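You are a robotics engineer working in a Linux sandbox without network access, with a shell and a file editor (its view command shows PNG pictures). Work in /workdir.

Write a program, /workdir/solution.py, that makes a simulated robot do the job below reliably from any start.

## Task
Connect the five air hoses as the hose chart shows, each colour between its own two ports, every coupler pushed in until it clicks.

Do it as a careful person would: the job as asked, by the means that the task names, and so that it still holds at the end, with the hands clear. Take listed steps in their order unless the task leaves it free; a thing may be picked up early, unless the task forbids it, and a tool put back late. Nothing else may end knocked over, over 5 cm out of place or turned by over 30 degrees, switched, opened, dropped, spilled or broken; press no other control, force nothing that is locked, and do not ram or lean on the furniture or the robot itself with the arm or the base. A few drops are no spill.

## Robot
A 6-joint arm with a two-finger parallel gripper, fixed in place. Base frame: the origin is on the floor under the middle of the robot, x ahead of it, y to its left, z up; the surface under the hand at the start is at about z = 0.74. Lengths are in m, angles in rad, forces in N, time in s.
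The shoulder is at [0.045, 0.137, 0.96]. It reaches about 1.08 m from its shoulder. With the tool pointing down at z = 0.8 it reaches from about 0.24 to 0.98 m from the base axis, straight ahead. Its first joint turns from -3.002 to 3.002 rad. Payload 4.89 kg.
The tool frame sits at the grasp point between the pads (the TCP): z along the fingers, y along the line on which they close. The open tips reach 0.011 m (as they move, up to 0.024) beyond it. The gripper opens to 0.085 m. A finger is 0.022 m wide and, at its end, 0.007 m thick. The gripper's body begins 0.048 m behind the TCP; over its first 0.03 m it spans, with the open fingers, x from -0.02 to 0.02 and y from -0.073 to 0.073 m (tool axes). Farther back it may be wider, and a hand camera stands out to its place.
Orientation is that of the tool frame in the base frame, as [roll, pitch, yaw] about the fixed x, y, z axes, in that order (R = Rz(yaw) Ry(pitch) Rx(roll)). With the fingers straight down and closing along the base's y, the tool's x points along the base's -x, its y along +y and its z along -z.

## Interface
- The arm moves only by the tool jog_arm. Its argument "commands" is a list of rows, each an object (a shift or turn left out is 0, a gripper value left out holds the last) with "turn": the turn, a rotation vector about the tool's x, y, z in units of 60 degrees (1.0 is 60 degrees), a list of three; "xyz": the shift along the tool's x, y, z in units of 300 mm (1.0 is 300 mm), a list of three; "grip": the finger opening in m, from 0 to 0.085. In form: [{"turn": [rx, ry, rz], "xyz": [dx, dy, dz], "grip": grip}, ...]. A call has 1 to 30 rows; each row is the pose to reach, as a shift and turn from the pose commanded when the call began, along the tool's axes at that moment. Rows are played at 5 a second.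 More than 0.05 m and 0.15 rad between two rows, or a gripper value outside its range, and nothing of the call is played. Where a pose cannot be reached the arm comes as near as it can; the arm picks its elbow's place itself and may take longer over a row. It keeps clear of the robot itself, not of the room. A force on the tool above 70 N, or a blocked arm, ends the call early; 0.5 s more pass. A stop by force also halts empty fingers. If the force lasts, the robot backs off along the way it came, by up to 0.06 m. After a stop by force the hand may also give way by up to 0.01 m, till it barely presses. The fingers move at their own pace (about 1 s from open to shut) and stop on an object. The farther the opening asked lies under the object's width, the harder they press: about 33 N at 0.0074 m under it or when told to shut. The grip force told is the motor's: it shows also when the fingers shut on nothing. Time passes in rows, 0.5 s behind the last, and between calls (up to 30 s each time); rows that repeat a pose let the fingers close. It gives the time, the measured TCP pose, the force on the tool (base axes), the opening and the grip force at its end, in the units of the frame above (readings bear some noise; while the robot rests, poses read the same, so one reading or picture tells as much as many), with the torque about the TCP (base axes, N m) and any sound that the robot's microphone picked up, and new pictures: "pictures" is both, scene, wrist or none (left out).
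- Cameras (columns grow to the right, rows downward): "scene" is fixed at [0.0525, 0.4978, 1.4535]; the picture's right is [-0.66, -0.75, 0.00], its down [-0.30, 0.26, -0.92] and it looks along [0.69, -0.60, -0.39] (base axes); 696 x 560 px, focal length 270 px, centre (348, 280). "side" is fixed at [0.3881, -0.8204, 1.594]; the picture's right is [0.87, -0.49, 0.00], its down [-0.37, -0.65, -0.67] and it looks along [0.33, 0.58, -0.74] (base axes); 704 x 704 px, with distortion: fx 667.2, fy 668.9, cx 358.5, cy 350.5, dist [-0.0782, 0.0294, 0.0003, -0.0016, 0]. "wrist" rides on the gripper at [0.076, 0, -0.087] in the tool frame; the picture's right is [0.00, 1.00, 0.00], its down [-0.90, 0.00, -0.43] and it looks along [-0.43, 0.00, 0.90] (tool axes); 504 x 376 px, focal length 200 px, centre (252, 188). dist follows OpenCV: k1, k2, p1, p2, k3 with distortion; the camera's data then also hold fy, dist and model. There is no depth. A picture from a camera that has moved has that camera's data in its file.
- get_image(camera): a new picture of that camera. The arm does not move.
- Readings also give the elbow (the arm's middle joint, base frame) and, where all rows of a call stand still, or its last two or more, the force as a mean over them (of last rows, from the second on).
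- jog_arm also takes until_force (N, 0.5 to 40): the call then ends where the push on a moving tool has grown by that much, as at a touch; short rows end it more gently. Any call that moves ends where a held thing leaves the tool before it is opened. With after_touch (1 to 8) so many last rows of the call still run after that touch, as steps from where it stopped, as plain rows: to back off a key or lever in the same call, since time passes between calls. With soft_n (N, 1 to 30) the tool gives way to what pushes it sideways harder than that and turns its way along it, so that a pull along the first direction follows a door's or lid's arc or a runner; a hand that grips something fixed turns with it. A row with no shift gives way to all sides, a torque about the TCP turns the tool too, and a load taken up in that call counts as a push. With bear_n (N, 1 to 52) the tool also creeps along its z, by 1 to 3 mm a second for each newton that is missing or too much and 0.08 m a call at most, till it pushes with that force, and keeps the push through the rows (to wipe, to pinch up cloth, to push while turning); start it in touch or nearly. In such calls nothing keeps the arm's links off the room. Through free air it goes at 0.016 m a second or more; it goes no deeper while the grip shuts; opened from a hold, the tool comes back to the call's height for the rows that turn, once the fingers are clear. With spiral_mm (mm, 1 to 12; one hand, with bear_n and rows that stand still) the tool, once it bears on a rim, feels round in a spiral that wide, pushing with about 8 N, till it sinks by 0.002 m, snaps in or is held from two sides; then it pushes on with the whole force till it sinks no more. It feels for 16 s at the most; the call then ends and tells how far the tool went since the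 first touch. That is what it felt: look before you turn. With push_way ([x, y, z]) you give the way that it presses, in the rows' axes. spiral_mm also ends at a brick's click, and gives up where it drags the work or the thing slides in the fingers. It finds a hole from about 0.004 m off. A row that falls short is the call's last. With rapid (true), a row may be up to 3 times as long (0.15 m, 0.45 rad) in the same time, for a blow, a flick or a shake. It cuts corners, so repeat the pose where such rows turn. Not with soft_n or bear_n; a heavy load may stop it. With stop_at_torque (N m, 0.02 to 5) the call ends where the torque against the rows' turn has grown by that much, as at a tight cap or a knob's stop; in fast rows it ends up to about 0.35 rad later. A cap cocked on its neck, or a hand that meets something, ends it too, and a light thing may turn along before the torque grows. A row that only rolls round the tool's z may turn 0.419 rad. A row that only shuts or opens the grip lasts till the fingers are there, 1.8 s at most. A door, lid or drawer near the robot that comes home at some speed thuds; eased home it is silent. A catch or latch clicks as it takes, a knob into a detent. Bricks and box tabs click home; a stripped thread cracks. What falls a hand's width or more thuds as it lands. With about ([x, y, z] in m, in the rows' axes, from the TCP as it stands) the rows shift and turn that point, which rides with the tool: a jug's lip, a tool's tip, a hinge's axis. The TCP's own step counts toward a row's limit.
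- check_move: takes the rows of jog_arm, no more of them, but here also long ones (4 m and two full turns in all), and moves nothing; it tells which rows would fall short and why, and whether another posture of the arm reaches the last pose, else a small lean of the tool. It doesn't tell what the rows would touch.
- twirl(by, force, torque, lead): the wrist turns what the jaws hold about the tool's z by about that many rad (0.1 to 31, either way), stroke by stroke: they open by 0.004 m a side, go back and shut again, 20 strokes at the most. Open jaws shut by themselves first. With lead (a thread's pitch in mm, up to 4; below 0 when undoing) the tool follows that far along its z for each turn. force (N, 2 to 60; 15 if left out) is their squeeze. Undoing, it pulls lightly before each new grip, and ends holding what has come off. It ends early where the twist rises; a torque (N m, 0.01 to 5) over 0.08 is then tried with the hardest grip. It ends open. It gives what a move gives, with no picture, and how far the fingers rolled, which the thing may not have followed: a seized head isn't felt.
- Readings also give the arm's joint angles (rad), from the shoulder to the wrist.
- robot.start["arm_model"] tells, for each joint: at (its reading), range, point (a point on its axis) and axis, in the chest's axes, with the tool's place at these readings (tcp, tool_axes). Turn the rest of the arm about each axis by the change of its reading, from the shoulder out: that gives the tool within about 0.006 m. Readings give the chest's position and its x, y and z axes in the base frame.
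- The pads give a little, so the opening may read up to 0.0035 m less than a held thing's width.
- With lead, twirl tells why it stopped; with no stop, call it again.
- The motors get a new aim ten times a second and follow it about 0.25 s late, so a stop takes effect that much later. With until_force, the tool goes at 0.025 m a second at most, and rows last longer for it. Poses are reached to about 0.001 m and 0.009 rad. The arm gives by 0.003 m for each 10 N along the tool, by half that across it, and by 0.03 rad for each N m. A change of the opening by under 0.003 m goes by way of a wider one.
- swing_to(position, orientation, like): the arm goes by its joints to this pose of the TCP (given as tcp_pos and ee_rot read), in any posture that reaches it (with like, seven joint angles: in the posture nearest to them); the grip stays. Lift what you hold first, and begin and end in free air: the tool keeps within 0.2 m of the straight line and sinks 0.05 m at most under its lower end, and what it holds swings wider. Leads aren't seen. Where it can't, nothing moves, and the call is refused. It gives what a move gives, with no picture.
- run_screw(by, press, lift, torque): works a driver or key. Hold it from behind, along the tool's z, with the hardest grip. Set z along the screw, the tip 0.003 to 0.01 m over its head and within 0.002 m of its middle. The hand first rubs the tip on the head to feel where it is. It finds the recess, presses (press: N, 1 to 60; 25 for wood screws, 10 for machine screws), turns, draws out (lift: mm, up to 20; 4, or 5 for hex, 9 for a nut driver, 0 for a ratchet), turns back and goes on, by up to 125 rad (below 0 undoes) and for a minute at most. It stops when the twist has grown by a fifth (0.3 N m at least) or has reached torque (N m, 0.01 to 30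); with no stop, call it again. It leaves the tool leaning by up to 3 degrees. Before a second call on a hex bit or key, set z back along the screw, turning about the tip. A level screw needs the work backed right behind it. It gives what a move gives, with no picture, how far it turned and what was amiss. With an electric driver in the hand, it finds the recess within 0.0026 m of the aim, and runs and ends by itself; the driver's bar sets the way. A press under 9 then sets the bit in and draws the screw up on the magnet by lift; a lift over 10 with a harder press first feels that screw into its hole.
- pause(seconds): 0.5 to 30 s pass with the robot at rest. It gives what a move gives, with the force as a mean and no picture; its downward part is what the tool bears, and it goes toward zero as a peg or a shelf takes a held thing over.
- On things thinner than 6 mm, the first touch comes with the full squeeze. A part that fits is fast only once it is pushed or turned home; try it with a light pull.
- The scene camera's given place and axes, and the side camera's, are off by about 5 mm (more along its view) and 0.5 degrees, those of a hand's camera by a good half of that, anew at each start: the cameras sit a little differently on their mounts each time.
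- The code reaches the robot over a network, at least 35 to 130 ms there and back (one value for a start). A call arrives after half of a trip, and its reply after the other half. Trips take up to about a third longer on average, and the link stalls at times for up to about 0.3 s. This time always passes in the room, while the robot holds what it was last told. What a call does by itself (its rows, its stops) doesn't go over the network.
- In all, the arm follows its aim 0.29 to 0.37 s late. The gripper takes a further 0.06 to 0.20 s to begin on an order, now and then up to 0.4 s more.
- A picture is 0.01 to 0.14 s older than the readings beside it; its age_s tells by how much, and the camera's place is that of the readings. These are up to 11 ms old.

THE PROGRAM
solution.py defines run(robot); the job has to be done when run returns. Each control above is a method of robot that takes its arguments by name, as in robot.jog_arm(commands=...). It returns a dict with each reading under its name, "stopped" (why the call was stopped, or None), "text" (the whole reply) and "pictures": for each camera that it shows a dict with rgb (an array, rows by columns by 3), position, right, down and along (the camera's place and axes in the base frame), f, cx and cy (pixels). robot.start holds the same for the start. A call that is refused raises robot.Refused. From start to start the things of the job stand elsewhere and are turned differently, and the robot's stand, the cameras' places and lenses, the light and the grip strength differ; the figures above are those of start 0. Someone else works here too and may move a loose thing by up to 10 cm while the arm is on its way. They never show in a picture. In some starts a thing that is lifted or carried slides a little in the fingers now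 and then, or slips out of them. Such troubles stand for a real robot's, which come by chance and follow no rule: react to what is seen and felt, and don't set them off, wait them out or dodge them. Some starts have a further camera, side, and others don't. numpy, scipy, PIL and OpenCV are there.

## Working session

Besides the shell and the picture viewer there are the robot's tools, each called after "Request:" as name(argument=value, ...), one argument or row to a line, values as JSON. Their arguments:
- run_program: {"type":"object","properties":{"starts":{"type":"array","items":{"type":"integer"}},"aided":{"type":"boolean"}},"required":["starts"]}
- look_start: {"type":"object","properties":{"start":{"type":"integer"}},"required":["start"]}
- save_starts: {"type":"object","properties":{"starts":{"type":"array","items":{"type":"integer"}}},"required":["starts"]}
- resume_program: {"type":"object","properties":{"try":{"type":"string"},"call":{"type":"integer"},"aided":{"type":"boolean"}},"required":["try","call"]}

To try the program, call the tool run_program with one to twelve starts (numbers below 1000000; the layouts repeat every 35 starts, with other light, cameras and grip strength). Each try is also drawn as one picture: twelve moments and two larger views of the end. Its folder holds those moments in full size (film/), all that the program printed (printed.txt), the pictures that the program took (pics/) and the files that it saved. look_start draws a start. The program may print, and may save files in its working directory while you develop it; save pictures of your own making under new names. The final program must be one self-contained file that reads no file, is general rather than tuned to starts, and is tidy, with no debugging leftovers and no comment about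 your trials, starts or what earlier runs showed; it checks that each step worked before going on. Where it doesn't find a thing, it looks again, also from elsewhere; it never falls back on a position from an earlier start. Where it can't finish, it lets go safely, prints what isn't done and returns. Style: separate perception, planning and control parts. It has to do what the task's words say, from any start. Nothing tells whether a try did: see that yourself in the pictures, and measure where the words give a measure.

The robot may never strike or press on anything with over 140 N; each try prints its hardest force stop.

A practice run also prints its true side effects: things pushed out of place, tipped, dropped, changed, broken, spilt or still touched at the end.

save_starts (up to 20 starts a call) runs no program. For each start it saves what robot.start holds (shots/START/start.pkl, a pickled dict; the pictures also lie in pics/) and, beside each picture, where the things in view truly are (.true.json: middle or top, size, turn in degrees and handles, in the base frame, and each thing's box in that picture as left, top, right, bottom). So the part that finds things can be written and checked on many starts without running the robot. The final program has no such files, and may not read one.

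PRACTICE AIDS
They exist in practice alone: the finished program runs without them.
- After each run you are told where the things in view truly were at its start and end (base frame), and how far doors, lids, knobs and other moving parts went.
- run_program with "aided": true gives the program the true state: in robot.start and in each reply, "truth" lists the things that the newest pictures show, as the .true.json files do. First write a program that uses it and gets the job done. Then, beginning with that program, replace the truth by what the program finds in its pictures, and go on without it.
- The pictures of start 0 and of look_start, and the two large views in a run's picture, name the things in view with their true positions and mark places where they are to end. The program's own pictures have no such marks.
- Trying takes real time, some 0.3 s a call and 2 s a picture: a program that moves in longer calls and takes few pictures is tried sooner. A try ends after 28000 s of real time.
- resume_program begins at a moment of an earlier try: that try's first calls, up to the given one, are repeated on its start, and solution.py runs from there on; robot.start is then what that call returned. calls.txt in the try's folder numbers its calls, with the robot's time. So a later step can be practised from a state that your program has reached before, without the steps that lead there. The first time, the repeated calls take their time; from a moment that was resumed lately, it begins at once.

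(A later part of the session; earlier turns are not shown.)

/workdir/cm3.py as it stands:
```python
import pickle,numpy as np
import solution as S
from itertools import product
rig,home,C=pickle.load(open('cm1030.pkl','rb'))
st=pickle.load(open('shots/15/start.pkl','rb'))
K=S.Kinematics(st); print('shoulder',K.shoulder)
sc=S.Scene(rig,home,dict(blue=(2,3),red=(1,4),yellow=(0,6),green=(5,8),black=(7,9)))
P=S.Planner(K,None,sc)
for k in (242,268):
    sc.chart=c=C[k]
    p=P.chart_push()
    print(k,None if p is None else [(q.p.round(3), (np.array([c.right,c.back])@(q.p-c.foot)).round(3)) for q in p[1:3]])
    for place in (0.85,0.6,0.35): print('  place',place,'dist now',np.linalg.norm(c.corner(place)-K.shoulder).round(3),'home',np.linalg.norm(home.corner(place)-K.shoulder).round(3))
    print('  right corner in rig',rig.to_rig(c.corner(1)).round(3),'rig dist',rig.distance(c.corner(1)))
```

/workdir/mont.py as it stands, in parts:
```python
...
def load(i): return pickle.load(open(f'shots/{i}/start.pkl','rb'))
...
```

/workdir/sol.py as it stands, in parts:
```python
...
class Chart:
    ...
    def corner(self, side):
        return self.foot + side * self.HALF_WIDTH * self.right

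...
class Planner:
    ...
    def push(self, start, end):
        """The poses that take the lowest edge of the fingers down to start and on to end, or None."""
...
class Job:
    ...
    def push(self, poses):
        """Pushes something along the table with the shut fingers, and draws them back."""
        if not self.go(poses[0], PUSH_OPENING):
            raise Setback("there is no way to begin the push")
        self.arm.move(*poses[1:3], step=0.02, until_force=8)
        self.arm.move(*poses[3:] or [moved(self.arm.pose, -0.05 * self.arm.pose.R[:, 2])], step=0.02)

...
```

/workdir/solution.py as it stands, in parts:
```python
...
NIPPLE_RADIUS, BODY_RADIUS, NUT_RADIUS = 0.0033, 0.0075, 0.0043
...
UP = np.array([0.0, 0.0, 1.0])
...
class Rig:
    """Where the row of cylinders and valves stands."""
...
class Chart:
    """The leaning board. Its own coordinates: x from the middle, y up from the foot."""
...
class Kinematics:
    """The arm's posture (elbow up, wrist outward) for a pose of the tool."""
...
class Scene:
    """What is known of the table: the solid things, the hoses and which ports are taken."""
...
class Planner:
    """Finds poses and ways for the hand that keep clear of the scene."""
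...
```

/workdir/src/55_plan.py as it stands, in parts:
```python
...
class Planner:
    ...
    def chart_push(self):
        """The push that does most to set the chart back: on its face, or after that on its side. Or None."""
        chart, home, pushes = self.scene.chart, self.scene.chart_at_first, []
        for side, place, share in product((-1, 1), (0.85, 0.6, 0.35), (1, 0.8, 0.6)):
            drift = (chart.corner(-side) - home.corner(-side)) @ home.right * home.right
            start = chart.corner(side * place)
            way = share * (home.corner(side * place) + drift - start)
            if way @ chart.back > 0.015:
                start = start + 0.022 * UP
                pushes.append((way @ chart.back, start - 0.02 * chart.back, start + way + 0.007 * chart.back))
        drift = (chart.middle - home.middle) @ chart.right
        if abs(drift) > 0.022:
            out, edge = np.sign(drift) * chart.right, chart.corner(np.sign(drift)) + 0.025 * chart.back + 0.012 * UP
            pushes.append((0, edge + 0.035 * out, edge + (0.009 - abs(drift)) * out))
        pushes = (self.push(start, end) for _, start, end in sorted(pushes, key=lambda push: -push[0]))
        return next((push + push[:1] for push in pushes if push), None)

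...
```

```bash
cd /workdir && sed -i 's/rig.distance(c.corner(1))/rig.distance(c.corner(1)[None])/' cm3.py && python3 cm3.py; grep -l "chart.pkl" *.py; python3 - <<'EOF'
import pickle,glob,numpy as np,sys
import solution as S
sys.modules['sol']=S
for f in sorted(glob.glob('runs/0*/chart.pkl')):
    try:
        D=pickle.load(open(f,'rb'))
        print(f,type(D),len(D), (list(D.items())[-1] if isinstance(D,dict) else D[-1]))
    except Exception as e: print(f,e)
EOF
```

```text
shoulder [0.06 0.   0.96]
242 [(array([ 0.77 , -0.43 ,  0.792]), array([ 0.071, -0.035])), (array([ 0.971, -0.449,  0.792]), array([0.016, 0.159]))]
  place 0.85 dist now 0.914 home 1.131
  place 0.6 dist now 0.902 home 1.095
  place 0.35 dist now 0.892 home 1.06
  right corner in rig [0.642 0.024 0.002] rig dist [0.00873145]
268 None
  place 0.85 dist now 1.107 home 1.131
  place 0.6 dist now 1.081 home 1.095
  place 0.35 dist now 1.058 home 1.06
  right corner in rig [0.692 0.241 0.002] rig dist [0.20148426]
dev_run.py
mo.py
t17.py
t19.py
t20.py
t29.py
t3.py
t33.py
t47.py
t49.py
t8.py
t9.py
runs/008_start0/chart.pkl <class 'tuple'> 2 -1.6468845796651095
runs/009_start105/chart.pkl <class 'tuple'> 2 -1.6426200103251614
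runs/009_start107/chart.pkl <class 'tuple'> 2 -1.4689766154267174
runs/009_start110/chart.pkl <class 'tuple'> 2 -1.832385228309287
runs/009_start111/chart.pkl <class 'tuple'> 2 -1.7823905579175559
runs/009_start112/chart.pkl <class 'tuple'> 2 -1.6909523093483907
runs/009_start115/chart.pkl <class 'tuple'> 2 -1.639107840527961
runs/009_start117/chart.pkl <class 'tuple'> 2 -1.7938490910950489
runs/009_start120/chart.pkl <class 'tuple'> 2 -1.3025915695124903
runs/009_start132/chart.pkl <class 'tuple'> 2 -1.4430750462400532
runs/009_start135/chart.pkl <class 'tuple'> 2 -1.6495870979491423
runs/009_start136/chart.pkl <class 'tuple'> 2 -1.5270169457907912
runs/009_start138/chart.pkl <class 'tuple'> 2 -1.4764540597862892
runs/010_start1/chart.pkl <class 'tuple'> 2 -1.699204928766931
runs/010_start11/chart.pkl <class 'tuple'> 2 -1.6179906710842535
runs/010_start13/chart.pkl <class 'tuple'> 2 -1.3576678932259265
runs/010_start16/chart.pkl <class 'tuple'> 2 -1.5495666117459963
runs/010_start3/chart.pkl <class 'tuple'> 2 -1.4684836705184185
runs/010_start4/chart.pkl <class 'tuple'> 2 -1.6188381381783234
runs/010_start8/chart.pkl <class 'tuple'> 2 -1.617239703672875
runs/010_start9/chart.pkl <class 'tuple'> 2 -1.428661570851259
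runs/014_start140/chart.pkl <class 'tuple'> 2 -1.6644211384999714
runs/014_start142/chart.pkl <class 'tuple'> 2 -1.4643310262319817
runs/014_start145/chart.pkl <class 'tuple'> 2 -1.8524821697669809
runs/014_start147/chart.pkl <class 'tuple'> 2 -1.6846593309611086
runs/014_start150/chart.pkl <class 'tuple'> 2 -1.695482169671614
runs/014_start155/chart.pkl <class 'tuple'> 2 -1.2782772178294277
runs/014_start159/chart.pkl <class 'tuple'> 2 -1.4808013655848096
runs/014_start163/chart.pkl <class 'tuple'> 2 -1.599770263790369
runs/014_start164/chart.pkl <class 'tuple'> 2 -1.4656810278970902
runs/014_start170/chart.pkl <class 'tuple'> 2 -1.6505593836251766
runs/014_start171/chart.pkl <class 'tuple'> 2 -1.537512478254684
runs/014_start173/chart.pkl <class 'tuple'> 2 -1.4672418190598955
runs/015_start145/chart.pkl <class 'tuple'> 2 -1.7597802500820594
runs/015_start150/chart.pkl <class 'tuple'> 2 -1.642671253061115
runs/015_start155/chart.pkl <class 'tuple'> 2 -1.3032594076638224
runs/016_start145/chart.pkl <class 'tuple'> 2 -1.818438852597493
runs/016_start150/chart.pkl <class 'tuple'> 2 -1.6179100414110474
runs/016_start155/chart.pkl <class 'tuple'> 2 -1.3461837354756365
runs/017_start145/chart.pkl <class 'tuple'> 2 -1.7337262192492295
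runs/017_start150/chart.pkl <class 'tuple'> 2 -1.538679729856293
runs/017_start155/chart.pkl <class 'tuple'> 2 -1.3977624172878296
runs/018_start176/chart.pkl <class 'tuple'> 2 -1.6923712176713688
runs/018_start178/chart.pkl <class 'tuple'> 2 -1.4735655186663386
runs/018_start179/chart.pkl <class 'tuple'> 2 -1.624709029392709
runs/018_start181/chart.pkl <class 'tuple'> 2 -1.79114161321316
runs/018_start183/chart.pkl <class 'tuple'> 2 -1.6172601300360043
runs/018_start184/chart.pkl <class 'tuple'> 2 -1.4228422881780247
runs/018_start186/chart.pkl <class 'tuple'> 2 -1.623578502613208
runs/018_start187/chart.pkl <class 'tuple'> 2 -1.7792907196804144
runs/018_start188/chart.pkl <class 'tuple'> 2 -1.352526660417791
runs/018_start189/chart.pkl <class 'tuple'> 2 -1.8737972510112193
runs/018_start191/chart.pkl <class 'tuple'> 2 -1.5592059120890298
runs/018_start192/chart.pkl <class 'tuple'> 2 -1.6208580318459607
runs/019_start214/chart.pkl <class 'tuple'> 2 -1.6251897155559027
runs/019_start216/chart.pkl <class 'tuple'> 2 -1.7904381475107172
runs/019_start219/chart.pkl <class 'tuple'> 2 -1.4211553676715902
runs/019_start222/chart.pkl <class 'tuple'> 2 -1.7824808129945375
runs/019_start228/chart.pkl <class 'tuple'> 2 -1.448423326333961
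runs/019_start230/chart.pkl <class 'tuple'> 2 -1.3319112332676988
runs/019_start231/chart.pkl <class 'tuple'> 2 -1.557536587465121
runs/019_start232/chart.pkl <class 'tuple'> 2 -1.4798518785713748
runs/019_start235/chart.pkl <class 'tuple'> 2 -1.779010018824443
runs/019_start236/chart.pkl <class 'tuple'> 2 -1.6550676346802968
runs/019_start237/chart.pkl <class 'tuple'> 2 -1.4399329551713678
runs/019_start238/chart.pkl <class 'tuple'> 2 -1.4020325717696505
runs/021_start145/chart.pkl <class 'tuple'> 2 -1.8159830195667857
runs/021_start150/chart.pkl <class 'tuple'> 2 -1.7955159016447138
runs/021_start155/chart.pkl <class 'tuple'> 2 -1.4917628726278853
runs/022_start180/chart.pkl <class 'tuple'> 2 -1.8743516185617635
runs/022_start185/chart.pkl <class 'tuple'> 2 -2.3827749327639345
runs/022_start190/chart.pkl <class 'tuple'> 2 -1.318394361803023
runs/022_start245/chart.pkl <class 'tuple'> 2 -1.6343026206999824
runs/022_start249/chart.pkl <class 'tuple'> 2 -1.6230323186688809
runs/022_start257/chart.pkl <class 'tuple'> 2 -1.7859611294866666
runs/022_start265/chart.pkl <class 'tuple'> 2 -1.3298677424105831
runs/022_start271/chart.pkl <class 'tuple'> 2 -1.6543433783715173
runs/022_start272/chart.pkl <class 'tuple'> 2 -1.4380065080637414
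runs/022_start274/chart.pkl <class 'tuple'> 2 -1.6016512179090683
runs/022_start277/chart.pkl <class 'tuple'> 2 -1.561640094004208
runs/022_start279/chart.pkl <class 'tuple'> 2 -1.4278646827716641
runs/023_start145/chart.pkl <class 'tuple'> 2 -1.8290968878908551
runs/023_start150/chart.pkl <class 'tuple'> 2 -1.6493058210752896
runs/023_start155/chart.pkl <class 'tuple'> 2 -1.2995504849784276
runs/024_start145/chart.pkl <class 'tuple'> 2 -1.887094182969115
runs/024_start150/chart.pkl <class 'tuple'> 2 -1.6719173279148425
runs/024_start155/chart.pkl <class 'tuple'> 2 -1.2486943126161474
runs/025_start145/chart.pkl <class 'tuple'> 2 -1.2801356976561495
runs/025_start155/chart.pkl <class 'tuple'> 2 -1.6654516343296861
runs/026_start145/chart.pkl <class 'tuple'> 2 -1.5729552155585984
runs/026_start150/chart.pkl <class 'tuple'> 2 -1.7908557218009613
runs/026_start155/chart.pkl <class 'tuple'> 2 -1.6429545384521251
runs/027_start145/chart.pkl <class 'tuple'> 2 -1.3131147698655437
runs/027_start150/chart.pkl <class 'tuple'> 2 -1.6493780893743082
runs/027_start155/chart.pkl <class 'tuple'> 2 -1.4911899378337525
runs/028_start145/chart.pkl <class 'tuple'> 2 -1.8552565670885124
runs/028_start155/chart.pkl <class 'tuple'> 2 -1.473003101358245
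runs/028_start180/chart.pkl <class 'tuple'> 2 -1.8029757120300574
runs/028_start185/chart.pkl <class 'tuple'> 2 -1.6472222115354698
runs/028_start190/chart.pkl <class 'tuple'> 2 -1.545007230587872
runs/029_start281/chart.pkl <class 'tuple'> 2 -1.687946447794827
runs/029_start282/chart.pkl <class 'tuple'> 2 -1.4686320808728153
runs/029_start285/chart.pkl <class 'tuple'> 2 -1.8667561106678274
runs/029_start286/chart.pkl <class 'tuple'> 2 -1.78231436556699
runs/029_start287/chart.pkl <class 'tuple'> 2 -1.6931065542023258
runs/029_start290/chart.pkl <class 'tuple'> 2 -1.648589274920159
runs/029_start295/chart.pkl <class 'tuple'> 2 -1.477556360693633
runs/029_start299/chart.pkl <class 'tuple'> 2 -1.4734740639478354
runs/029_start303/chart.pkl <class 'tuple'> 2 -1.5902568245234017
runs/029_start320/chart.pkl <class 'tuple'> 2 -1.8677926306728254
runs/029_start325/chart.pkl <class 'tuple'> 2 -1.6460952789778074
runs/029_start330/chart.pkl <class 'tuple'> 2 -1.4623659532649584
runs/030_start318/chart.pkl <class 'tuple'> 2 -1.4730442450069723
runs/030_start323/chart.pkl <class 'tuple'> 2 -1.6191061063814354
runs/030_start324/chart.pkl <class 'tuple'> 2 -1.427819824692189
runs/030_start326/chart.pkl <class 'tuple'> 2 -1.6219037558795157
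runs/030_start328/chart.pkl <class 'tuple'> 2 -1.3609474931319865
runs/030_start329/chart.pkl <class 'tuple'> 2 -1.868549454719994
runs/030_start331/chart.pkl <class 'tuple'> 2 -1.5575355914881144
runs/030_start332/chart.pkl <class 'tuple'> 2 -1.6169337330865552
runs/030_start333/chart.pkl <class 'tuple'> 2 -1.4467829720104182
runs/030_start336/chart.pkl <class 'tuple'> 2 -1.5497395733323178
runs/030_start337/chart.pkl <class 'tuple'> 2 -1.4841813326439215
runs/030_start365/chart.pkl <class 'tuple'> 2 -1.44577163843699
runs/031_start353/chart.pkl <class 'tuple'> 2 -1.4693030480202531
runs/031_start355/chart.pkl <class 'tuple'> 2 -1.8755428604086304
runs/031_start360/chart.pkl <class 'tuple'> 2 -1.6567053894706905
runs/031_start363/chart.pkl <class 'tuple'> 2 -1.352294495538752
runs/031_start371/chart.pkl <class 'tuple'> 2 -1.5554276177851372
runs/031_start374/chart.pkl <class 'tuple'> 2 -1.4687533994634034
runs/031_start375/chart.pkl <class 'tuple'> 2 -1.7781709809835702
runs/031_start378/chart.pkl <class 'tuple'> 2 -1.3973845202796975
runs/031_start380/chart.pkl <class 'tuple'> 2 -1.6424142144033287
runs/031_start381/chart.pkl <class 'tuple'> 2 -1.5250941218739273
runs/031_start383/chart.pkl <class 'tuple'> 2 -1.4690569518279981
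runs/031_start400/chart.pkl <class 'tuple'> 2 -1.5500893579548578
runs/032_start415/chart.pkl <class 'tuple'> 2 -1.6470592022344026
runs/032_start416/chart.pkl <class 'tuple'> 2 -1.5303582207979434
runs/032_start423/chart.pkl <class 'tuple'> 2 -1.4728431126941333
runs/032_start432/chart.pkl <class 'tuple'> 2 -1.7844263923542882
runs/032_start433/chart.pkl <class 'tuple'> 2 -1.360344406957311
runs/032_start441/chart.pkl <class 'tuple'> 2 -1.5579479854562968
runs/032_start450/chart.pkl <class 'tuple'> 2 -1.6466358271301613
runs/032_start468/chart.pkl <class 'tuple'> 2 -1.3561502529042626
runs/032_start485/chart.pkl <class 'tuple'> 2 -1.6464845518302427
runs/032_start520/chart.pkl <class 'tuple'> 2 -1.642988029608608
runs/032_start555/chart.pkl <class 'tuple'> 2 -1.6474053817420853
runs/032_start590/chart.pkl <class 'tuple'> 2 -1.652109133313091
runs/033_start420/chart.pkl <class 'tuple'> 2 -1.6426207396731198
runs/033_start421/chart.pkl <class 'tuple'> 2 -1.682003887189275
runs/033_start422/chart.pkl <class 'tuple'> 2 -1.4616636482464729
runs/033_start424/chart.pkl <class 'tuple'> 2 -1.6242016629005855
runs/033_start426/chart.pkl <class 'tuple'> 2 -1.794545409700247
runs/033_start427/chart.pkl <class 'tuple'> 2 -1.6953802206369224
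runs/033_start428/chart.pkl <class 'tuple'> 2 -1.6087415205083435
runs/033_start429/chart.pkl <class 'tuple'> 2 -1.4186296447755948
runs/033_start431/chart.pkl <class 'tuple'> 2 -1.6171407512373055
runs/033_start434/chart.pkl <class 'tuple'> 2 -1.8523359700128816
runs/033_start436/chart.pkl <class 'tuple'> 2 -1.5524914220870853
runs/033_start439/chart.pkl <class 'tuple'> 2 -1.4715767337463157
```

```bash
cd /workdir && grep -n "chart" dev_run.py | head; for r in 029_start285 029_start320 031_start355 029_start290 029_start325 031_start360 029_start295 029_start330 030_start365 031_start400; do echo == $r; grep -i "chart" runs/$r/log.txt | cut -c1-140 | uniq | tail -7; done
```

```text
52:    for n in ('survey','check_chart','pick','check_seats'): _trace(Job,n,False,False,_tag)
62:        v,L=sv(self); sc=self.scene; m=lambda c:c.foot+0.0968*c.back; _log('chart',_f((m(sc.chart)-m(sc.chart_at_first))*1e3),round(np.degrees(sc.chart.yaw-sc.chart_at_first.yaw)),sc.caught); _log('lines',len(v),*[(c[:3],len(l)*5,*(_R(l[[0,-1]])[:,:2]*1e3).round().astype(int).tolist()) for c,l in L.items()]); return v,L
93:        if sc: _pk.dump((sc.rig.origin,sc.rig.yaw,_J['job'].arm.mount.shift,_J['job'].arm.mount.twist),open('cal.pkl','wb')); _pk.dump((sc.chart.foot,sc.chart.yaw),open('chart.pkl','wb'))
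== 029_start285
261 444 chart [-28.4 -22.4   0. ] -7 {}
286 486 chart [ -3.7 -23.7   0. ] -1 {}
311 524 chart [8.2 1.3 0. ] -3 {}
415 699 chart [8.2 1.3 0. ] -3 {}
522 870 chart [8.2 1.3 0. ] -3 {}
621 1044 chart [8.2 1.3 0. ] -3 {}
720 1220 chart [8.2 1.3 0. ] -3 {}
== 029_start320
256 435 chart [ -7.3 -22.8   0. ] -1 {}
281 476 chart [6.  3.2 0. ] -2 {}
389 659 chart [6.  3.2 0. ] -2 {}
483 820 chart [6.  3.2 0. ] -2 {}
582 990 chart [6.  3.2 0. ] -2 {}
687 1166 chart [6.  3.2 0. ] -2 {}
766 1305 chart [6.  3.2 0. ] -2 {}
== 031_start355
236 397 chart [-107.7   15.3    0. ] 20 {}
261 445 chart [-13.6 -15.4   0. ] -3 {}
286 483 chart [ -9.8 -15.1   0. ] -2 {}
392 674 chart [ -9.8 -15.1   0. ] -2 {}
497 856 chart [ -9.8 -15.1   0. ] -2 {}
604 1043 chart [ -9.8 -15.1   0. ] -2 {}
706 1227 chart [ -9.8 -15.1   0. ] -2 {}
== 029_start290
182 322 chart [-0.9 -3.3  0. ] -1 {}
215 387 chart [-2.4 -3.5  0. ] -1 {}
327 565 chart [-2.4 -3.5  0. ] -1 {}
430 734 chart [-2.4 -3.5  0. ] -1 {}
508 867 chart [-2.4 -3.5  0. ] -1 {}
606 1032 chart [-2.4 -3.5  0. ] -1 {}
707 1198 chart [-2.4 -3.5  0. ] -1 {}
== 029_start325
156 272 chart [-11.9  -6.3   0. ] -3 {}
181 312 chart [-1.4 -4.3  0. ] -1 {}
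213 373 chart [-1.9 -4.3  0. ] -1 {}
326 564 chart [-1.9 -4.3  0. ] -1 {}
424 727 chart [-1.9 -4.3  0. ] -1 {}
523 901 chart [-1.9 -4.3  0. ] -1 {}
626 1072 chart [-1.9 -4.3  0. ] -1 {}
== 031_start360
215 374 chart [-1.8 -4.2  0. ] -2 {}
324 558 chart [-1.8 -4.2  0. ] -2 {}
427 727 chart [-1.8 -4.2  0. ] -2 {}
533 913 chart [-1.8 -4.2  0. ] -2 {}
572 983 chart [-1.8 -4.2  0. ] -2 {}
602 1053 chart [-1.8 -4.2  0. ] -2 {}
707 1230 chart [-1.8 -4.2  0. ] -2 {}
== 029_start295
644 1100 chart [ 23.3 -21.    0. ] -10 {}
675 1155 chart [ 23.3 -21.    0. ] -10 {}
704 1204 chart [ 23.3 -21.    0. ] -10 {}
733 1256 chart [ 23.3 -21.    0. ] -10 {}
762 1326 chart [ 23.3 -21.    0. ] -10 {}
781 1350 chart [ 23.3 -21.    0. ] -10 {}
800 1372 chart [ 23.3 -21.    0. ] -10 {}
== 029_start330
231 395 chart [  9.5 -16.7   0. ] -10 {}
256 435 chart [ 16.3 -15.    0. ] -9 {}
289 494 chart [ 16.4 -14.9   0. ] -9 {}
392 668 chart [ 16.4 -14.9   0. ] -9 {}
493 834 chart [ 16.4 -14.9   0. ] -9 {}
601 1010 chart [ 16.4 -14.9   0. ] -9 {}
721 1218 chart [ 16.4 -14.9   0. ] -9 {}
== 030_start365
143 244 chart [-87.4 -30.1   0. ] -14 {'black': np.float64(-1.0)}
177 296 chart [-125.3  -34.1    0. ] -27 {}
202 342 chart [ 10.7 -16.1   0. ] -8 {}
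318 527 chart [ 10.7 -16.1   0. ] -8 {}
423 697 chart [ 10.7 -16.1   0. ] -8 {}
524 868 chart [ 10.7 -16.1   0. ] -8 {}
629 1049 chart [ 10.7 -16.1   0. ] -8 {}
== 031_start400
175 300 chart [-127.1  -33.4    0. ] -29 {'black': np.float64(-1.0)}
209 355 chart [-122.7  -37.8    0. ] -31 {}
234 402 chart [ 16.2 -33.7   0. ] -14 {}
350 598 chart [ 16.2 -33.7   0. ] -14 {}
467 792 chart [ 16.2 -33.7   0. ] -14 {}
581 986 chart [ 16.2 -33.7   0. ] -14 {}
696 1186 chart [ 16.2 -33.7   0. ] -14 {}
```

```bash
cd /workdir && cat >> cm3.py <<'EOF'
print('all pushes from the state before the push')
sc.chart=chart=C[242]
for side, place, share in product((1,), (0.85, 0.6, 0.35), (1, 0.8, 0.6, 0.4)):
    drift = (chart.corner(-side) - home.corner(-side)) @ home.right * home.right
    start = chart.corner(side * place)
    way = share * (home.corner(side * place) + drift - start)
    start = start + 0.022 * S.UP
    print(place,share,round(way@chart.back,3), P.push(start - 0.02 * chart.back, start + way + 0.007 * chart.back) is not None)
EOF
python3 cm3.py | tail -13
```

```text
all pushes from the state before the push
0.85 1 0.23 False
0.85 0.8 0.184 False
0.85 0.6 0.138 False
0.85 0.4 0.092 False
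0.6 1 0.199 False
0.6 0.8 0.159 False
0.6 0.6 0.119 False
0.6 0.4 0.08 False
0.35 1 0.168 True
0.35 0.8 0.134 True
0.35 0.6 0.101 True
0.35 0.4 0.067 True
```

```bash
cd /workdir && for r in 029_start285 029_start320 031_start355 029_start295 029_start330 030_start365 031_start400; do echo == $r; grep " chart \[" runs/$r/log.txt | cut -d' ' -f4- | sed 's/np.float64//' | uniq | tr '\n' ';' | cut -c1-420; echo; done
cat > cm4.py <<'EOF'
import pickle,numpy as np
import solution as S
from itertools import product
from scipy.optimize import least_squares
rig,home,C=pickle.load(open('cm1030.pkl','rb'))
def sim(chart,a,b,c,mu,com=0.09,side=0):
    foot,yaw=chart.foot.copy(),chart.yaw; n=int(np.linalg.norm(b-a)/0.0005); p=a.copy(); d=(b-a)/n
    for _ in range(n):
        p=p+d; R=np.array([[np.cos(yaw),-np.sin(yaw)],[np.sin(yaw),np.cos(yaw)]])
        q=(p-foot)[:2]@R
        if side: pen=0.21+0.009-side*q[0]; N=np.array([-side,0.]); 
        else: pen=q[1]-0.007; N=np.array([0,1.])
        if pen<=0: continue
        T=np.array([N[1],-N[0]]); r=q-[0,com]; j=np.array([-r[1],r[0]]); M=np.eye(2)+np.outer(j,j)/c**2
        v=d[:2]@R; f=np.linalg.solve(M,v)
        if abs(f@T)>mu*(f@N): f=N+np.sign(f@T)*mu*T
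        f*=pen/((M@f)@N); m=foot[:2]+R@[0,com]+R@f; yaw+=j@f/c**2
        foot[:2]=m-com*np.array([-np.sin(yaw),np.cos(yaw)])
    return S.Chart(foot,yaw)
def off(c,h=home): return (1e3*(c.middle-h.middle)[:2]).round(),round(np.degrees(c.yaw-h.yaw),1)
if __name__=='__main__':
    chart=C[242]; side,place=1,0.35
    drift=(chart.corner(-side)-home.corner(-side))@home.right*home.right
    s=chart.corner(place); way=home.corner(place)+drift-s
    print('seen',off(C[242]),'->',off(C[268]))
    for c,mu in product((0.15,0.18,0.21,0.23),(0.3,0.6,1.0)):
        print(c,mu,off(sim(chart,s-0.02*chart.back,s+way+0.007*chart.back,c,mu)))
EOF
python3 cm4.py
```

```text
== 029_start285
[0. 0. 0.] 0 {'black': (1.0)};[2.5933 0.3565 0.    ] 1 {'black': (1.0)};[-3.8  0.   0. ] -1 {'black': (1.0)};[-14.2 -13.    0. ] -2 {'black': (1.0)};[-107.    14.1    0. ] 13 {'black': (1.0)};[-114.    11.4    0. ] 12 {'black': (1.0)};[-139.8   13.8    0. ] 20 {};[-28.4 -22.4   0. ] -7 {};[ -3.7 -23.7   0. ] -1 {};[8.2 1.3 0. ] -3 {};

== 029_start320
[0. 0. 0.] 0 {'black': (1.0)};[0.5448 0.3332 0.    ] 0 {'black': (1.0)};[ 0.3051 -0.1882  0.    ] 0 {'black': (1.0)};[-15.4 -15.9   0. ] -2 {'black': (1.0)};[-54.5  -3.2   0. ] 1 {'black': (1.0)};[-132.1   12.2    0. ] 22 {};[-18.3 -22.5   0. ] -4 {};[ -7.3 -22.8   0. ] -1 {};[6.  3.2 0. ] -2 {};

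== 031_start355
[0. 0. 0.] 0 {'black': (1.0)};[ 2.2208 -0.1382  0.    ] 1 {'black': (1.0)};[ 1.5729 -0.0192  0.    ] 1 {'black': (1.0)};[ 1.1354 -0.0781  0.    ] 0 {'black': (1.0)};[ -9.5 -11.7   0. ] 0 {'black': (1.0)};[-28.7 -10.6   0. ] -4 {'black': (1.0)};[-107.7   15.3    0. ] 20 {};[-13.6 -15.4   0. ] -3 {};[ -9.8 -15.1   0. ] -2 {};

== 029_start295
[0. 0. 0.] 0 {'black': (-1.0)};[ 0.7549 -0.2576  0.    ] 0 {'black': (-1.0)};[ 0.9869 -0.4186  0.    ] 0 {'black': (-1.0)};[-91.9 -34.    0. ] -16 {'black': (-1.0)};[-148.1  -35.5    0. ] -33 {};[-33.6 -32.5   0. ] -20 {};[ 23.3 -21.    0. ] -10 {};

== 029_start330
[0. 0. 0.] 0 {'black': (-1.0)};[0.5427 0.0004 0.    ] 0 {'black': (-1.0)};[ 0.39   -0.2908  0.    ] 0 {'black': (-1.0)};[ 0.9725 -0.3233  0.    ] 0 {'black': (-1.0)};[-85.4 -28.3   0. ] -13 {'black': (-1.0)};[-147.6  -31.8    0. ] -31 {};[  9.5 -16.7   0. ] -10 {};[ 16.3 -15.    0. ] -9 {};[ 16.4 -14.9   0. ] -9 {};

== 030_start365
[0. 0. 0.] 0 {'black': (-1.0)};[ 0.3909 -1.0271  0.    ] 0 {'black': (-1.0)};[ 0.9302 -0.6574  0.    ] 0 {'black': (-1.0)};[-87.4 -30.1   0. ] -14 {'black': (-1.0)};[-125.3  -34.1    0. ] -27 {};[ 10.7 -16.1   0. ] -8 {};

== 031_start400
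[0. 0. 0.] 0 {'black': (-1.0)};[ 0.5238 -0.0122  0.    ] 0 {'black': (-1.0)};[0.1415 0.5225 0.    ] 0 {'black': (-1.0)};[-64.  -23.3   0. ] -9 {'black': (-1.0)};[-127.1  -33.4    0. ] -29 {'black': (-1.0)};[-122.7  -37.8    0. ] -31 {};[ 16.2 -33.7   0. ] -14 {};

seen (array([-139.,  -34.]), np.float64(-36.4)) -> (array([ 17., -39.]), np.float64(-17.2))
0.15 0.3 (array([ 23., -30.]), np.float64(-21.0))
0.15 0.6 (array([ 23., -24.]), np.float64(-20.8))
0.15 1.0 (array([ 23., -24.]), np.float64(-20.8))
0.18 0.3 (array([ 26., -35.]), np.float64(-25.2))
0.18 0.6 (array([ 27., -31.]), np.float64(-25.0))
0.18 1.0 (array([ 27., -31.]), np.float64(-25.0))
0.21 0.3 (array([ 29., -39.]), np.float64(-27.9))
0.21 0.6 (array([ 29., -36.]), np.float64(-27.8))
0.21 1.0 (array([ 29., -36.]), np.float64(-27.8))
0.23 0.3 (array([ 30., -40.]), np.float64(-29.2))
0.23 0.6 (array([ 30., -38.]), np.float64(-29.1))
0.23 1.0 (array([ 30., -38.]), np.float64(-29.1))
```

```bash
cd /workdir && cat > cm5.py <<'EOF'
from cm4 import *
from solution import UP
W=dict(blue=(2,3),red=(1,4),yellow=(0,6),green=(5,8),black=(7,9))
L=pickle.load(open('lines2.pkl','rb')) if 0 else None
def setup(lay,rig,home):
    K=S.Kinematics(pickle.load(open(f'shots/{lay}/start.pkl','rb'))); sc=S.Scene(rig,home,W); return sc,S.Planner(K,None,sc)
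def at(home,dx,dy,deg):
    yaw=home.yaw+np.radians(deg); back=S.Chart(home.foot,yaw).back
    return S.Chart(home.middle+[dx/1e3,dy/1e3,0]-0.097*back,yaw)
def plan(P,sc,opts,rank):
    chart, home, pushes = sc.chart, sc.chart_at_first, []
    for side,(place,share) in product((-1,1),opts):
        drift = (chart.corner(-side) - home.corner(-side)) @ home.right * home.right
        start = chart.corner(side * place); full=home.corner(side * place) + drift - start; way=share*full
        if way @ chart.back > 0.015:
            start = start + 0.022 * UP
            pushes.append(((way if rank=='way' else full) @ chart.back, start - 0.02 * chart.back, start + way + 0.007 * chart.back,0,(side*place,share)))
    drift = (chart.middle - home.middle) @ chart.right
    if abs(drift) > 0.022:
        out, edge = np.sign(drift) * chart.right, chart.corner(np.sign(drift)) + 0.025 * chart.back + 0.012 * UP
        pushes.append((0, edge + 0.035 * out, edge + (0.009 - abs(drift)) * out,np.sign(drift),'side'))
    for p in sorted(pushes,key=lambda p:-p[0]):
        if P.push(p[1],p[2]): return p
POL={'now':(list(product((0.85,0.6,0.35),(1,0.8,0.6))),'way'),
 'A':([(0.85,1),(0.85,0.7),(0.85,0.4),(0.6,0.7),(0.6,0.4),(0.35,0.4)],'full'),
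 'B':([(0.85,1),(0.85,0.7),(0.85,0.4),(0.6,0.7),(0.6,0.4),(0.35,0.4)],'way'),
 'C':([(0.85,1),(0.85,0.7),(0.85,0.4),(0.6,1),(0.6,0.7),(0.6,0.4),(0.35,0.5)],'full'),
}
o,y,_,_=pickle.load(open('runs/031_start355/cal.pkl','rb')); rig5=S.Rig(o,y)
e=S.Chart(*pickle.load(open('runs/031_start355/chart.pkl','rb'))); home5=at(e,9.8,15.1,2)
cases=[(15,rig,home,s) for s in ((-139,-34,-36.4),(-148,-35.5,-33),(-147.6,-31.8,-31),(-125,-34,-27),(-122.7,-37.8,-31),(-135,-45,-38))]+[(5,rig5,home5,s) for s in ((-139.8,13.8,20),(-132,12,22),(-107.7,15,20))]
for name,(opts,rank) in POL.items():
    print(name)
    for lay,r,h,s in cases:
        sc,P=setup(lay,r,h); sc.chart=at(h,*s); seq=[]
        for i in range(12):
            p=plan(P,sc,opts,rank)
            if not p: break
            seq.append(p[4]); sc.chart=sim(sc.chart,p[1],p[2],0.13,0.25,side=p[3])
        d,t=off(sc.chart,h); print('  ',lay,s,'->',round(np.linalg.norm(d)),d,t,seq)
EOF
python3 cm5.py
```

```text
now
   15 (-139, -34, -36.4) -> 37 [ 27. -26.] -13.9 [(0.35, 1), (0.6, 0.6)]
   15 (-148, -35.5, -33) -> 28 [ 22. -17.] -10.1 [(0.35, 1), (0.6, 0.8)]
   15 (-147.6, -31.8, -31) -> 21 [19. -8.] -7.9 [(0.35, 1), (0.6, 1)]
   15 (-125, -34, -27) -> 13 [ 9. -9.] -8.1 [(0.35, 1)]
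   15 (-122.7, -37.8, -31) -> 26 [ 15. -21.] -12.3 [(0.35, 1)]
   15 (-135, -45, -38) -> 50 [ 23. -44.] -18.5 [(0.35, 1)]
   5 (-139.8, 13.8, 20) -> 6 [ 5. -4.] -2.6 [(-0.85, 1), (0.85, 1), (-0.85, 1), 'side']
   5 (-132, 12, 22) -> 5 [ 4. -3.] -2.3 [(-0.85, 1), (0.85, 1), (-0.85, 1), 'side']
   5 (-107.7, 15, 20) -> 20 [-12. -16.] 2.3 [(-0.85, 1), (0.85, 1)]
A
   15 (-139, -34, -36.4) -> 15 [ -5. -14.] -2.8 [(0.35, 0.4), (0.85, 0.7), (0.6, 0.7), (-0.85, 1)]
   15 (-148, -35.5, -33) -> 11 [-7. -8.] -3.0 [(0.35, 0.4), (0.85, 0.7), (0.6, 0.7), (-0.85, 1)]
   15 (-147.6, -31.8, -31) -> 10 [-10.  -3.] -3.5 [(0.35, 0.4), (0.85, 0.4), (0.85, 0.4), (0.6, 0.7), (-0.85, 1)]
   15 (-125, -34, -27) -> 11 [-10.  -5.] -0.8 [(0.85, 0.7), (-0.85, 1), (0.85, 0.4), (0.6, 0.7)]
   15 (-122.7, -37.8, -31) -> 5 [-5. -1.] -1.4 [(0.85, 0.4), (0.85, 0.4), (0.6, 0.7), (-0.85, 1), (0.6, 0.7)]
   15 (-135, -45, -38) -> 25 [-11. -23.] -1.8 [(0.6, 0.7), (0.6, 0.7)]
   5 (-139.8, 13.8, 20) -> 6 [ 5. -4.] -2.6 [(-0.85, 1), (0.85, 1), (-0.85, 1), 'side']
   5 (-132, 12, 22) -> 5 [ 4. -3.] -2.3 [(-0.85, 1), (0.85, 1), (-0.85, 1), 'side']
   5 (-107.7, 15, 20) -> 20 [-12. -16.] 2.3 [(-0.85, 1), (0.85, 1)]
B
   15 (-139, -34, -36.4) -> 15 [ -5. -14.] -2.8 [(0.35, 0.4), (0.85, 0.7), (0.6, 0.7), (-0.85, 1)]
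   15 (-148, -35.5, -33) -> 13 [ -6. -12.] -2.5 [(0.35, 0.4), (0.85, 0.7), (-0.85, 1), (0.6, 0.7)]
   15 (-147.6, -31.8, -31) -> 8 [-7. -3.] -2.5 [(0.35, 0.4), (0.6, 0.7), (0.6, 0.7), (-0.85, 1)]
   15 (-125, -34, -27) -> 13 [-11.  -7.] -3.5 [(0.85, 0.7), (-0.85, 1), (0.6, 0.7)]
   15 (-122.7, -37.8, -31) -> 13 [ -9. -10.] -3.5 [(0.6, 0.7), (0.6, 0.7), (-0.85, 1)]
   15 (-135, -45, -38) -> 25 [-11. -23.] -1.8 [(0.6, 0.7), (0.6, 0.7)]
   5 (-139.8, 13.8, 20) -> 6 [ 5. -4.] -2.6 [(-0.85, 1), (0.85, 1), (-0.85, 1), 'side']
   5 (-132, 12, 22) -> 5 [ 4. -3.] -2.3 [(-0.85, 1), (0.85, 1), (-0.85, 1), 'side']
   5 (-107.7, 15, 20) -> 20 [-12. -16.] 2.3 [(-0.85, 1), (0.85, 1)]
C
   15 (-139, -34, -36.4) -> 17 [ -6. -16.] -0.7 [(0.35, 0.5), (0.85, 0.7), (0.6, 0.7)]
   15 (-148, -35.5, -33) -> 12 [ -5. -11.] -2.5 [(0.35, 0.5), (0.85, 0.7), (0.6, 0.7), (-0.85, 1)]
   15 (-147.6, -31.8, -31) -> 1 [-1.  1.] -0.3 [(0.35, 0.5), (0.85, 0.7), (0.6, 1), (-0.85, 1)]
   15 (-125, -34, -27) -> 3 [-3. -1.] 1.6 [(0.85, 0.7), (-0.85, 1), (0.85, 0.4), (0.6, 1)]
   15 (-122.7, -37.8, -31) -> 5 [-3.  4.] -0.6 [(0.85, 0.4), (0.85, 0.4), (0.6, 1), (-0.85, 1)]
   15 (-135, -45, -38) -> 25 [-11. -23.] -1.8 [(0.6, 0.7), (0.6, 0.7)]
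   5 (-139.8, 13.8, 20) -> 6 [ 5. -4.] -2.6 [(-0.85, 1), (0.85, 1), (-0.85, 1), 'side']
   5 (-132, 12, 22) -> 5 [ 4. -3.] -2.3 [(-0.85, 1), (0.85, 1), (-0.85, 1), 'side']
   5 (-107.7, 15, 20) -> 20 [-12. -16.] 2.3 [(-0.85, 1), (0.85, 1)]
```

```bash
cd /workdir && grep -n "TRIES\s*[,=].*=\|STEPS" src/*.py; grep -n -B8 -A8 "^PUSH_OPENING\|PUSH_OPENING *[=,].*=\| PUSH_OPENING =" src/55_plan.py | head -40; ls src; cat build.sh; ls -ld --time-style=full-iso runs/034_start1000 runs/035_start1012 runs/036_start1024 runs/036_start1024/pics/000_scene.png
```

```text
src/80_job.py:12:    TRIES, TOWS, STEPS = 12, 6, 80
src/80_job.py:450:        for _ in range(self.STEPS):
1-Grasp = namedtuple("Grasp", "cost pose opening way_in")
2-Lay = namedtuple("Lay", "cost port out spot landing swings")
3-Tow = namedtuple("Tow", "cost colour point radius pose path")
4-Gaps = namedtuple("Gaps", "solid wall hose")
5-
6:TRAVEL_OPENING, HOLD_OPENING, RELEASE_OPENING, PUSH_OPENING = 0.028, 0.015, 0.024, 0.002
7-SLANTS = np.radians([50, 60, 40, 32])
8-ROLL_COSTS = {HOSE_RADIUS: ((0, 0), (0.08, 0.32), (0.12, 2.0)),
9-              BODY_RADIUS: ((0, 0), (0.08, 0.32), (0.16, 0.64), (0.28, 1.12))}
10-
11-# In the rig's frame: the line in front of the row from which ports are approached, the lane behind
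12-# the row, and for hoses fetched from there, where the leading end is put and which way it points.
13-FRONT, LANE, ROW_END = 0.105, 0.11, -0.17
14-LAY_LINES = (FRONT, 0.135, 0.16)
10_head.py
15_hand.py
20_view.py
25_chart.py
28_trace.py
30_hose.py
50_kin.py
53_scene.py
55_plan.py
70_arm.py
80_job.py
#!/bin/bash
# build.sh [dev tail]: solution.py = src parts (+ dev tail)
cat src/*.py > sol.py
cat sol.py $@ > solution.py
drwxr-xr-x 2 agent agent   4096 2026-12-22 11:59:00.614499560 +0000 runs/034_start1000
drwxr-xr-x 2 agent agent   4096 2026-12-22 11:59:00.606499560 +0000 runs/035_start1012
drwxr-xr-x 4 agent agent   4096 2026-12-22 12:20:10.714553131 +0000 runs/036_start1024
-rw-r--r-- 1 agent agent 595297 1970-01-01 00:00:00.000000000 +0000 runs/036_start1024/pics/000_scene.png
```

```bash
cd /workdir && python3 - <<'EOF'
f='src/55_plan.py'; s=open(f).read()
a='''              BODY_RADIUS: ((0, 0), (0.08, 0.32), (0.16, 0.64), (0.28, 1.12))}
'''
b=a+'''
# How far toward its corner the chart is pushed, and what share of the way back. A push near the middle
# takes the other corner along, so it is kept short.
CHART_PUSHES = ((0.85, 1), (0.85, 0.7), (0.85, 0.4), (0.6, 0.7), (0.6, 0.4), (0.35, 0.4))
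'''
assert s.count(a)==1; s=s.replace(a,b)
a='for side, place, share in product((-1, 1), (0.85, 0.6, 0.35), (1, 0.8, 0.6)):'
assert s.count(a)==1; s=s.replace(a,'for side, (place, share) in product((-1, 1), CHART_PUSHES):')
open(f,'w').write(s)
EOF
./build.sh && cat src_034/*.py | diff - solution.py; python3 -c "import solution" && python3 cm3.py | head -3
```

```text
945a946,949
> # How far toward its corner the chart is pushed, and what share of the way back. A push near the middle
> # takes the other corner along, so it is kept short.
> CHART_PUSHES = ((0.85, 1), (0.85, 0.7), (0.85, 0.4), (0.6, 0.7), (0.6, 0.4), (0.35, 0.4))
> 
1286c1290
<         for side, place, share in product((-1, 1), (0.85, 0.6, 0.35), (1, 0.8, 0.6)):
---
>         for side, (place, share) in product((-1, 1), CHART_PUSHES):
shoulder [0.06 0.   0.96]
242 [(array([ 0.773, -0.432,  0.792]), array([ 0.072, -0.031])), (array([ 0.869, -0.445,  0.792]), array([0.05 , 0.063]))]
  place 0.85 dist now 0.914 home 1.131
```

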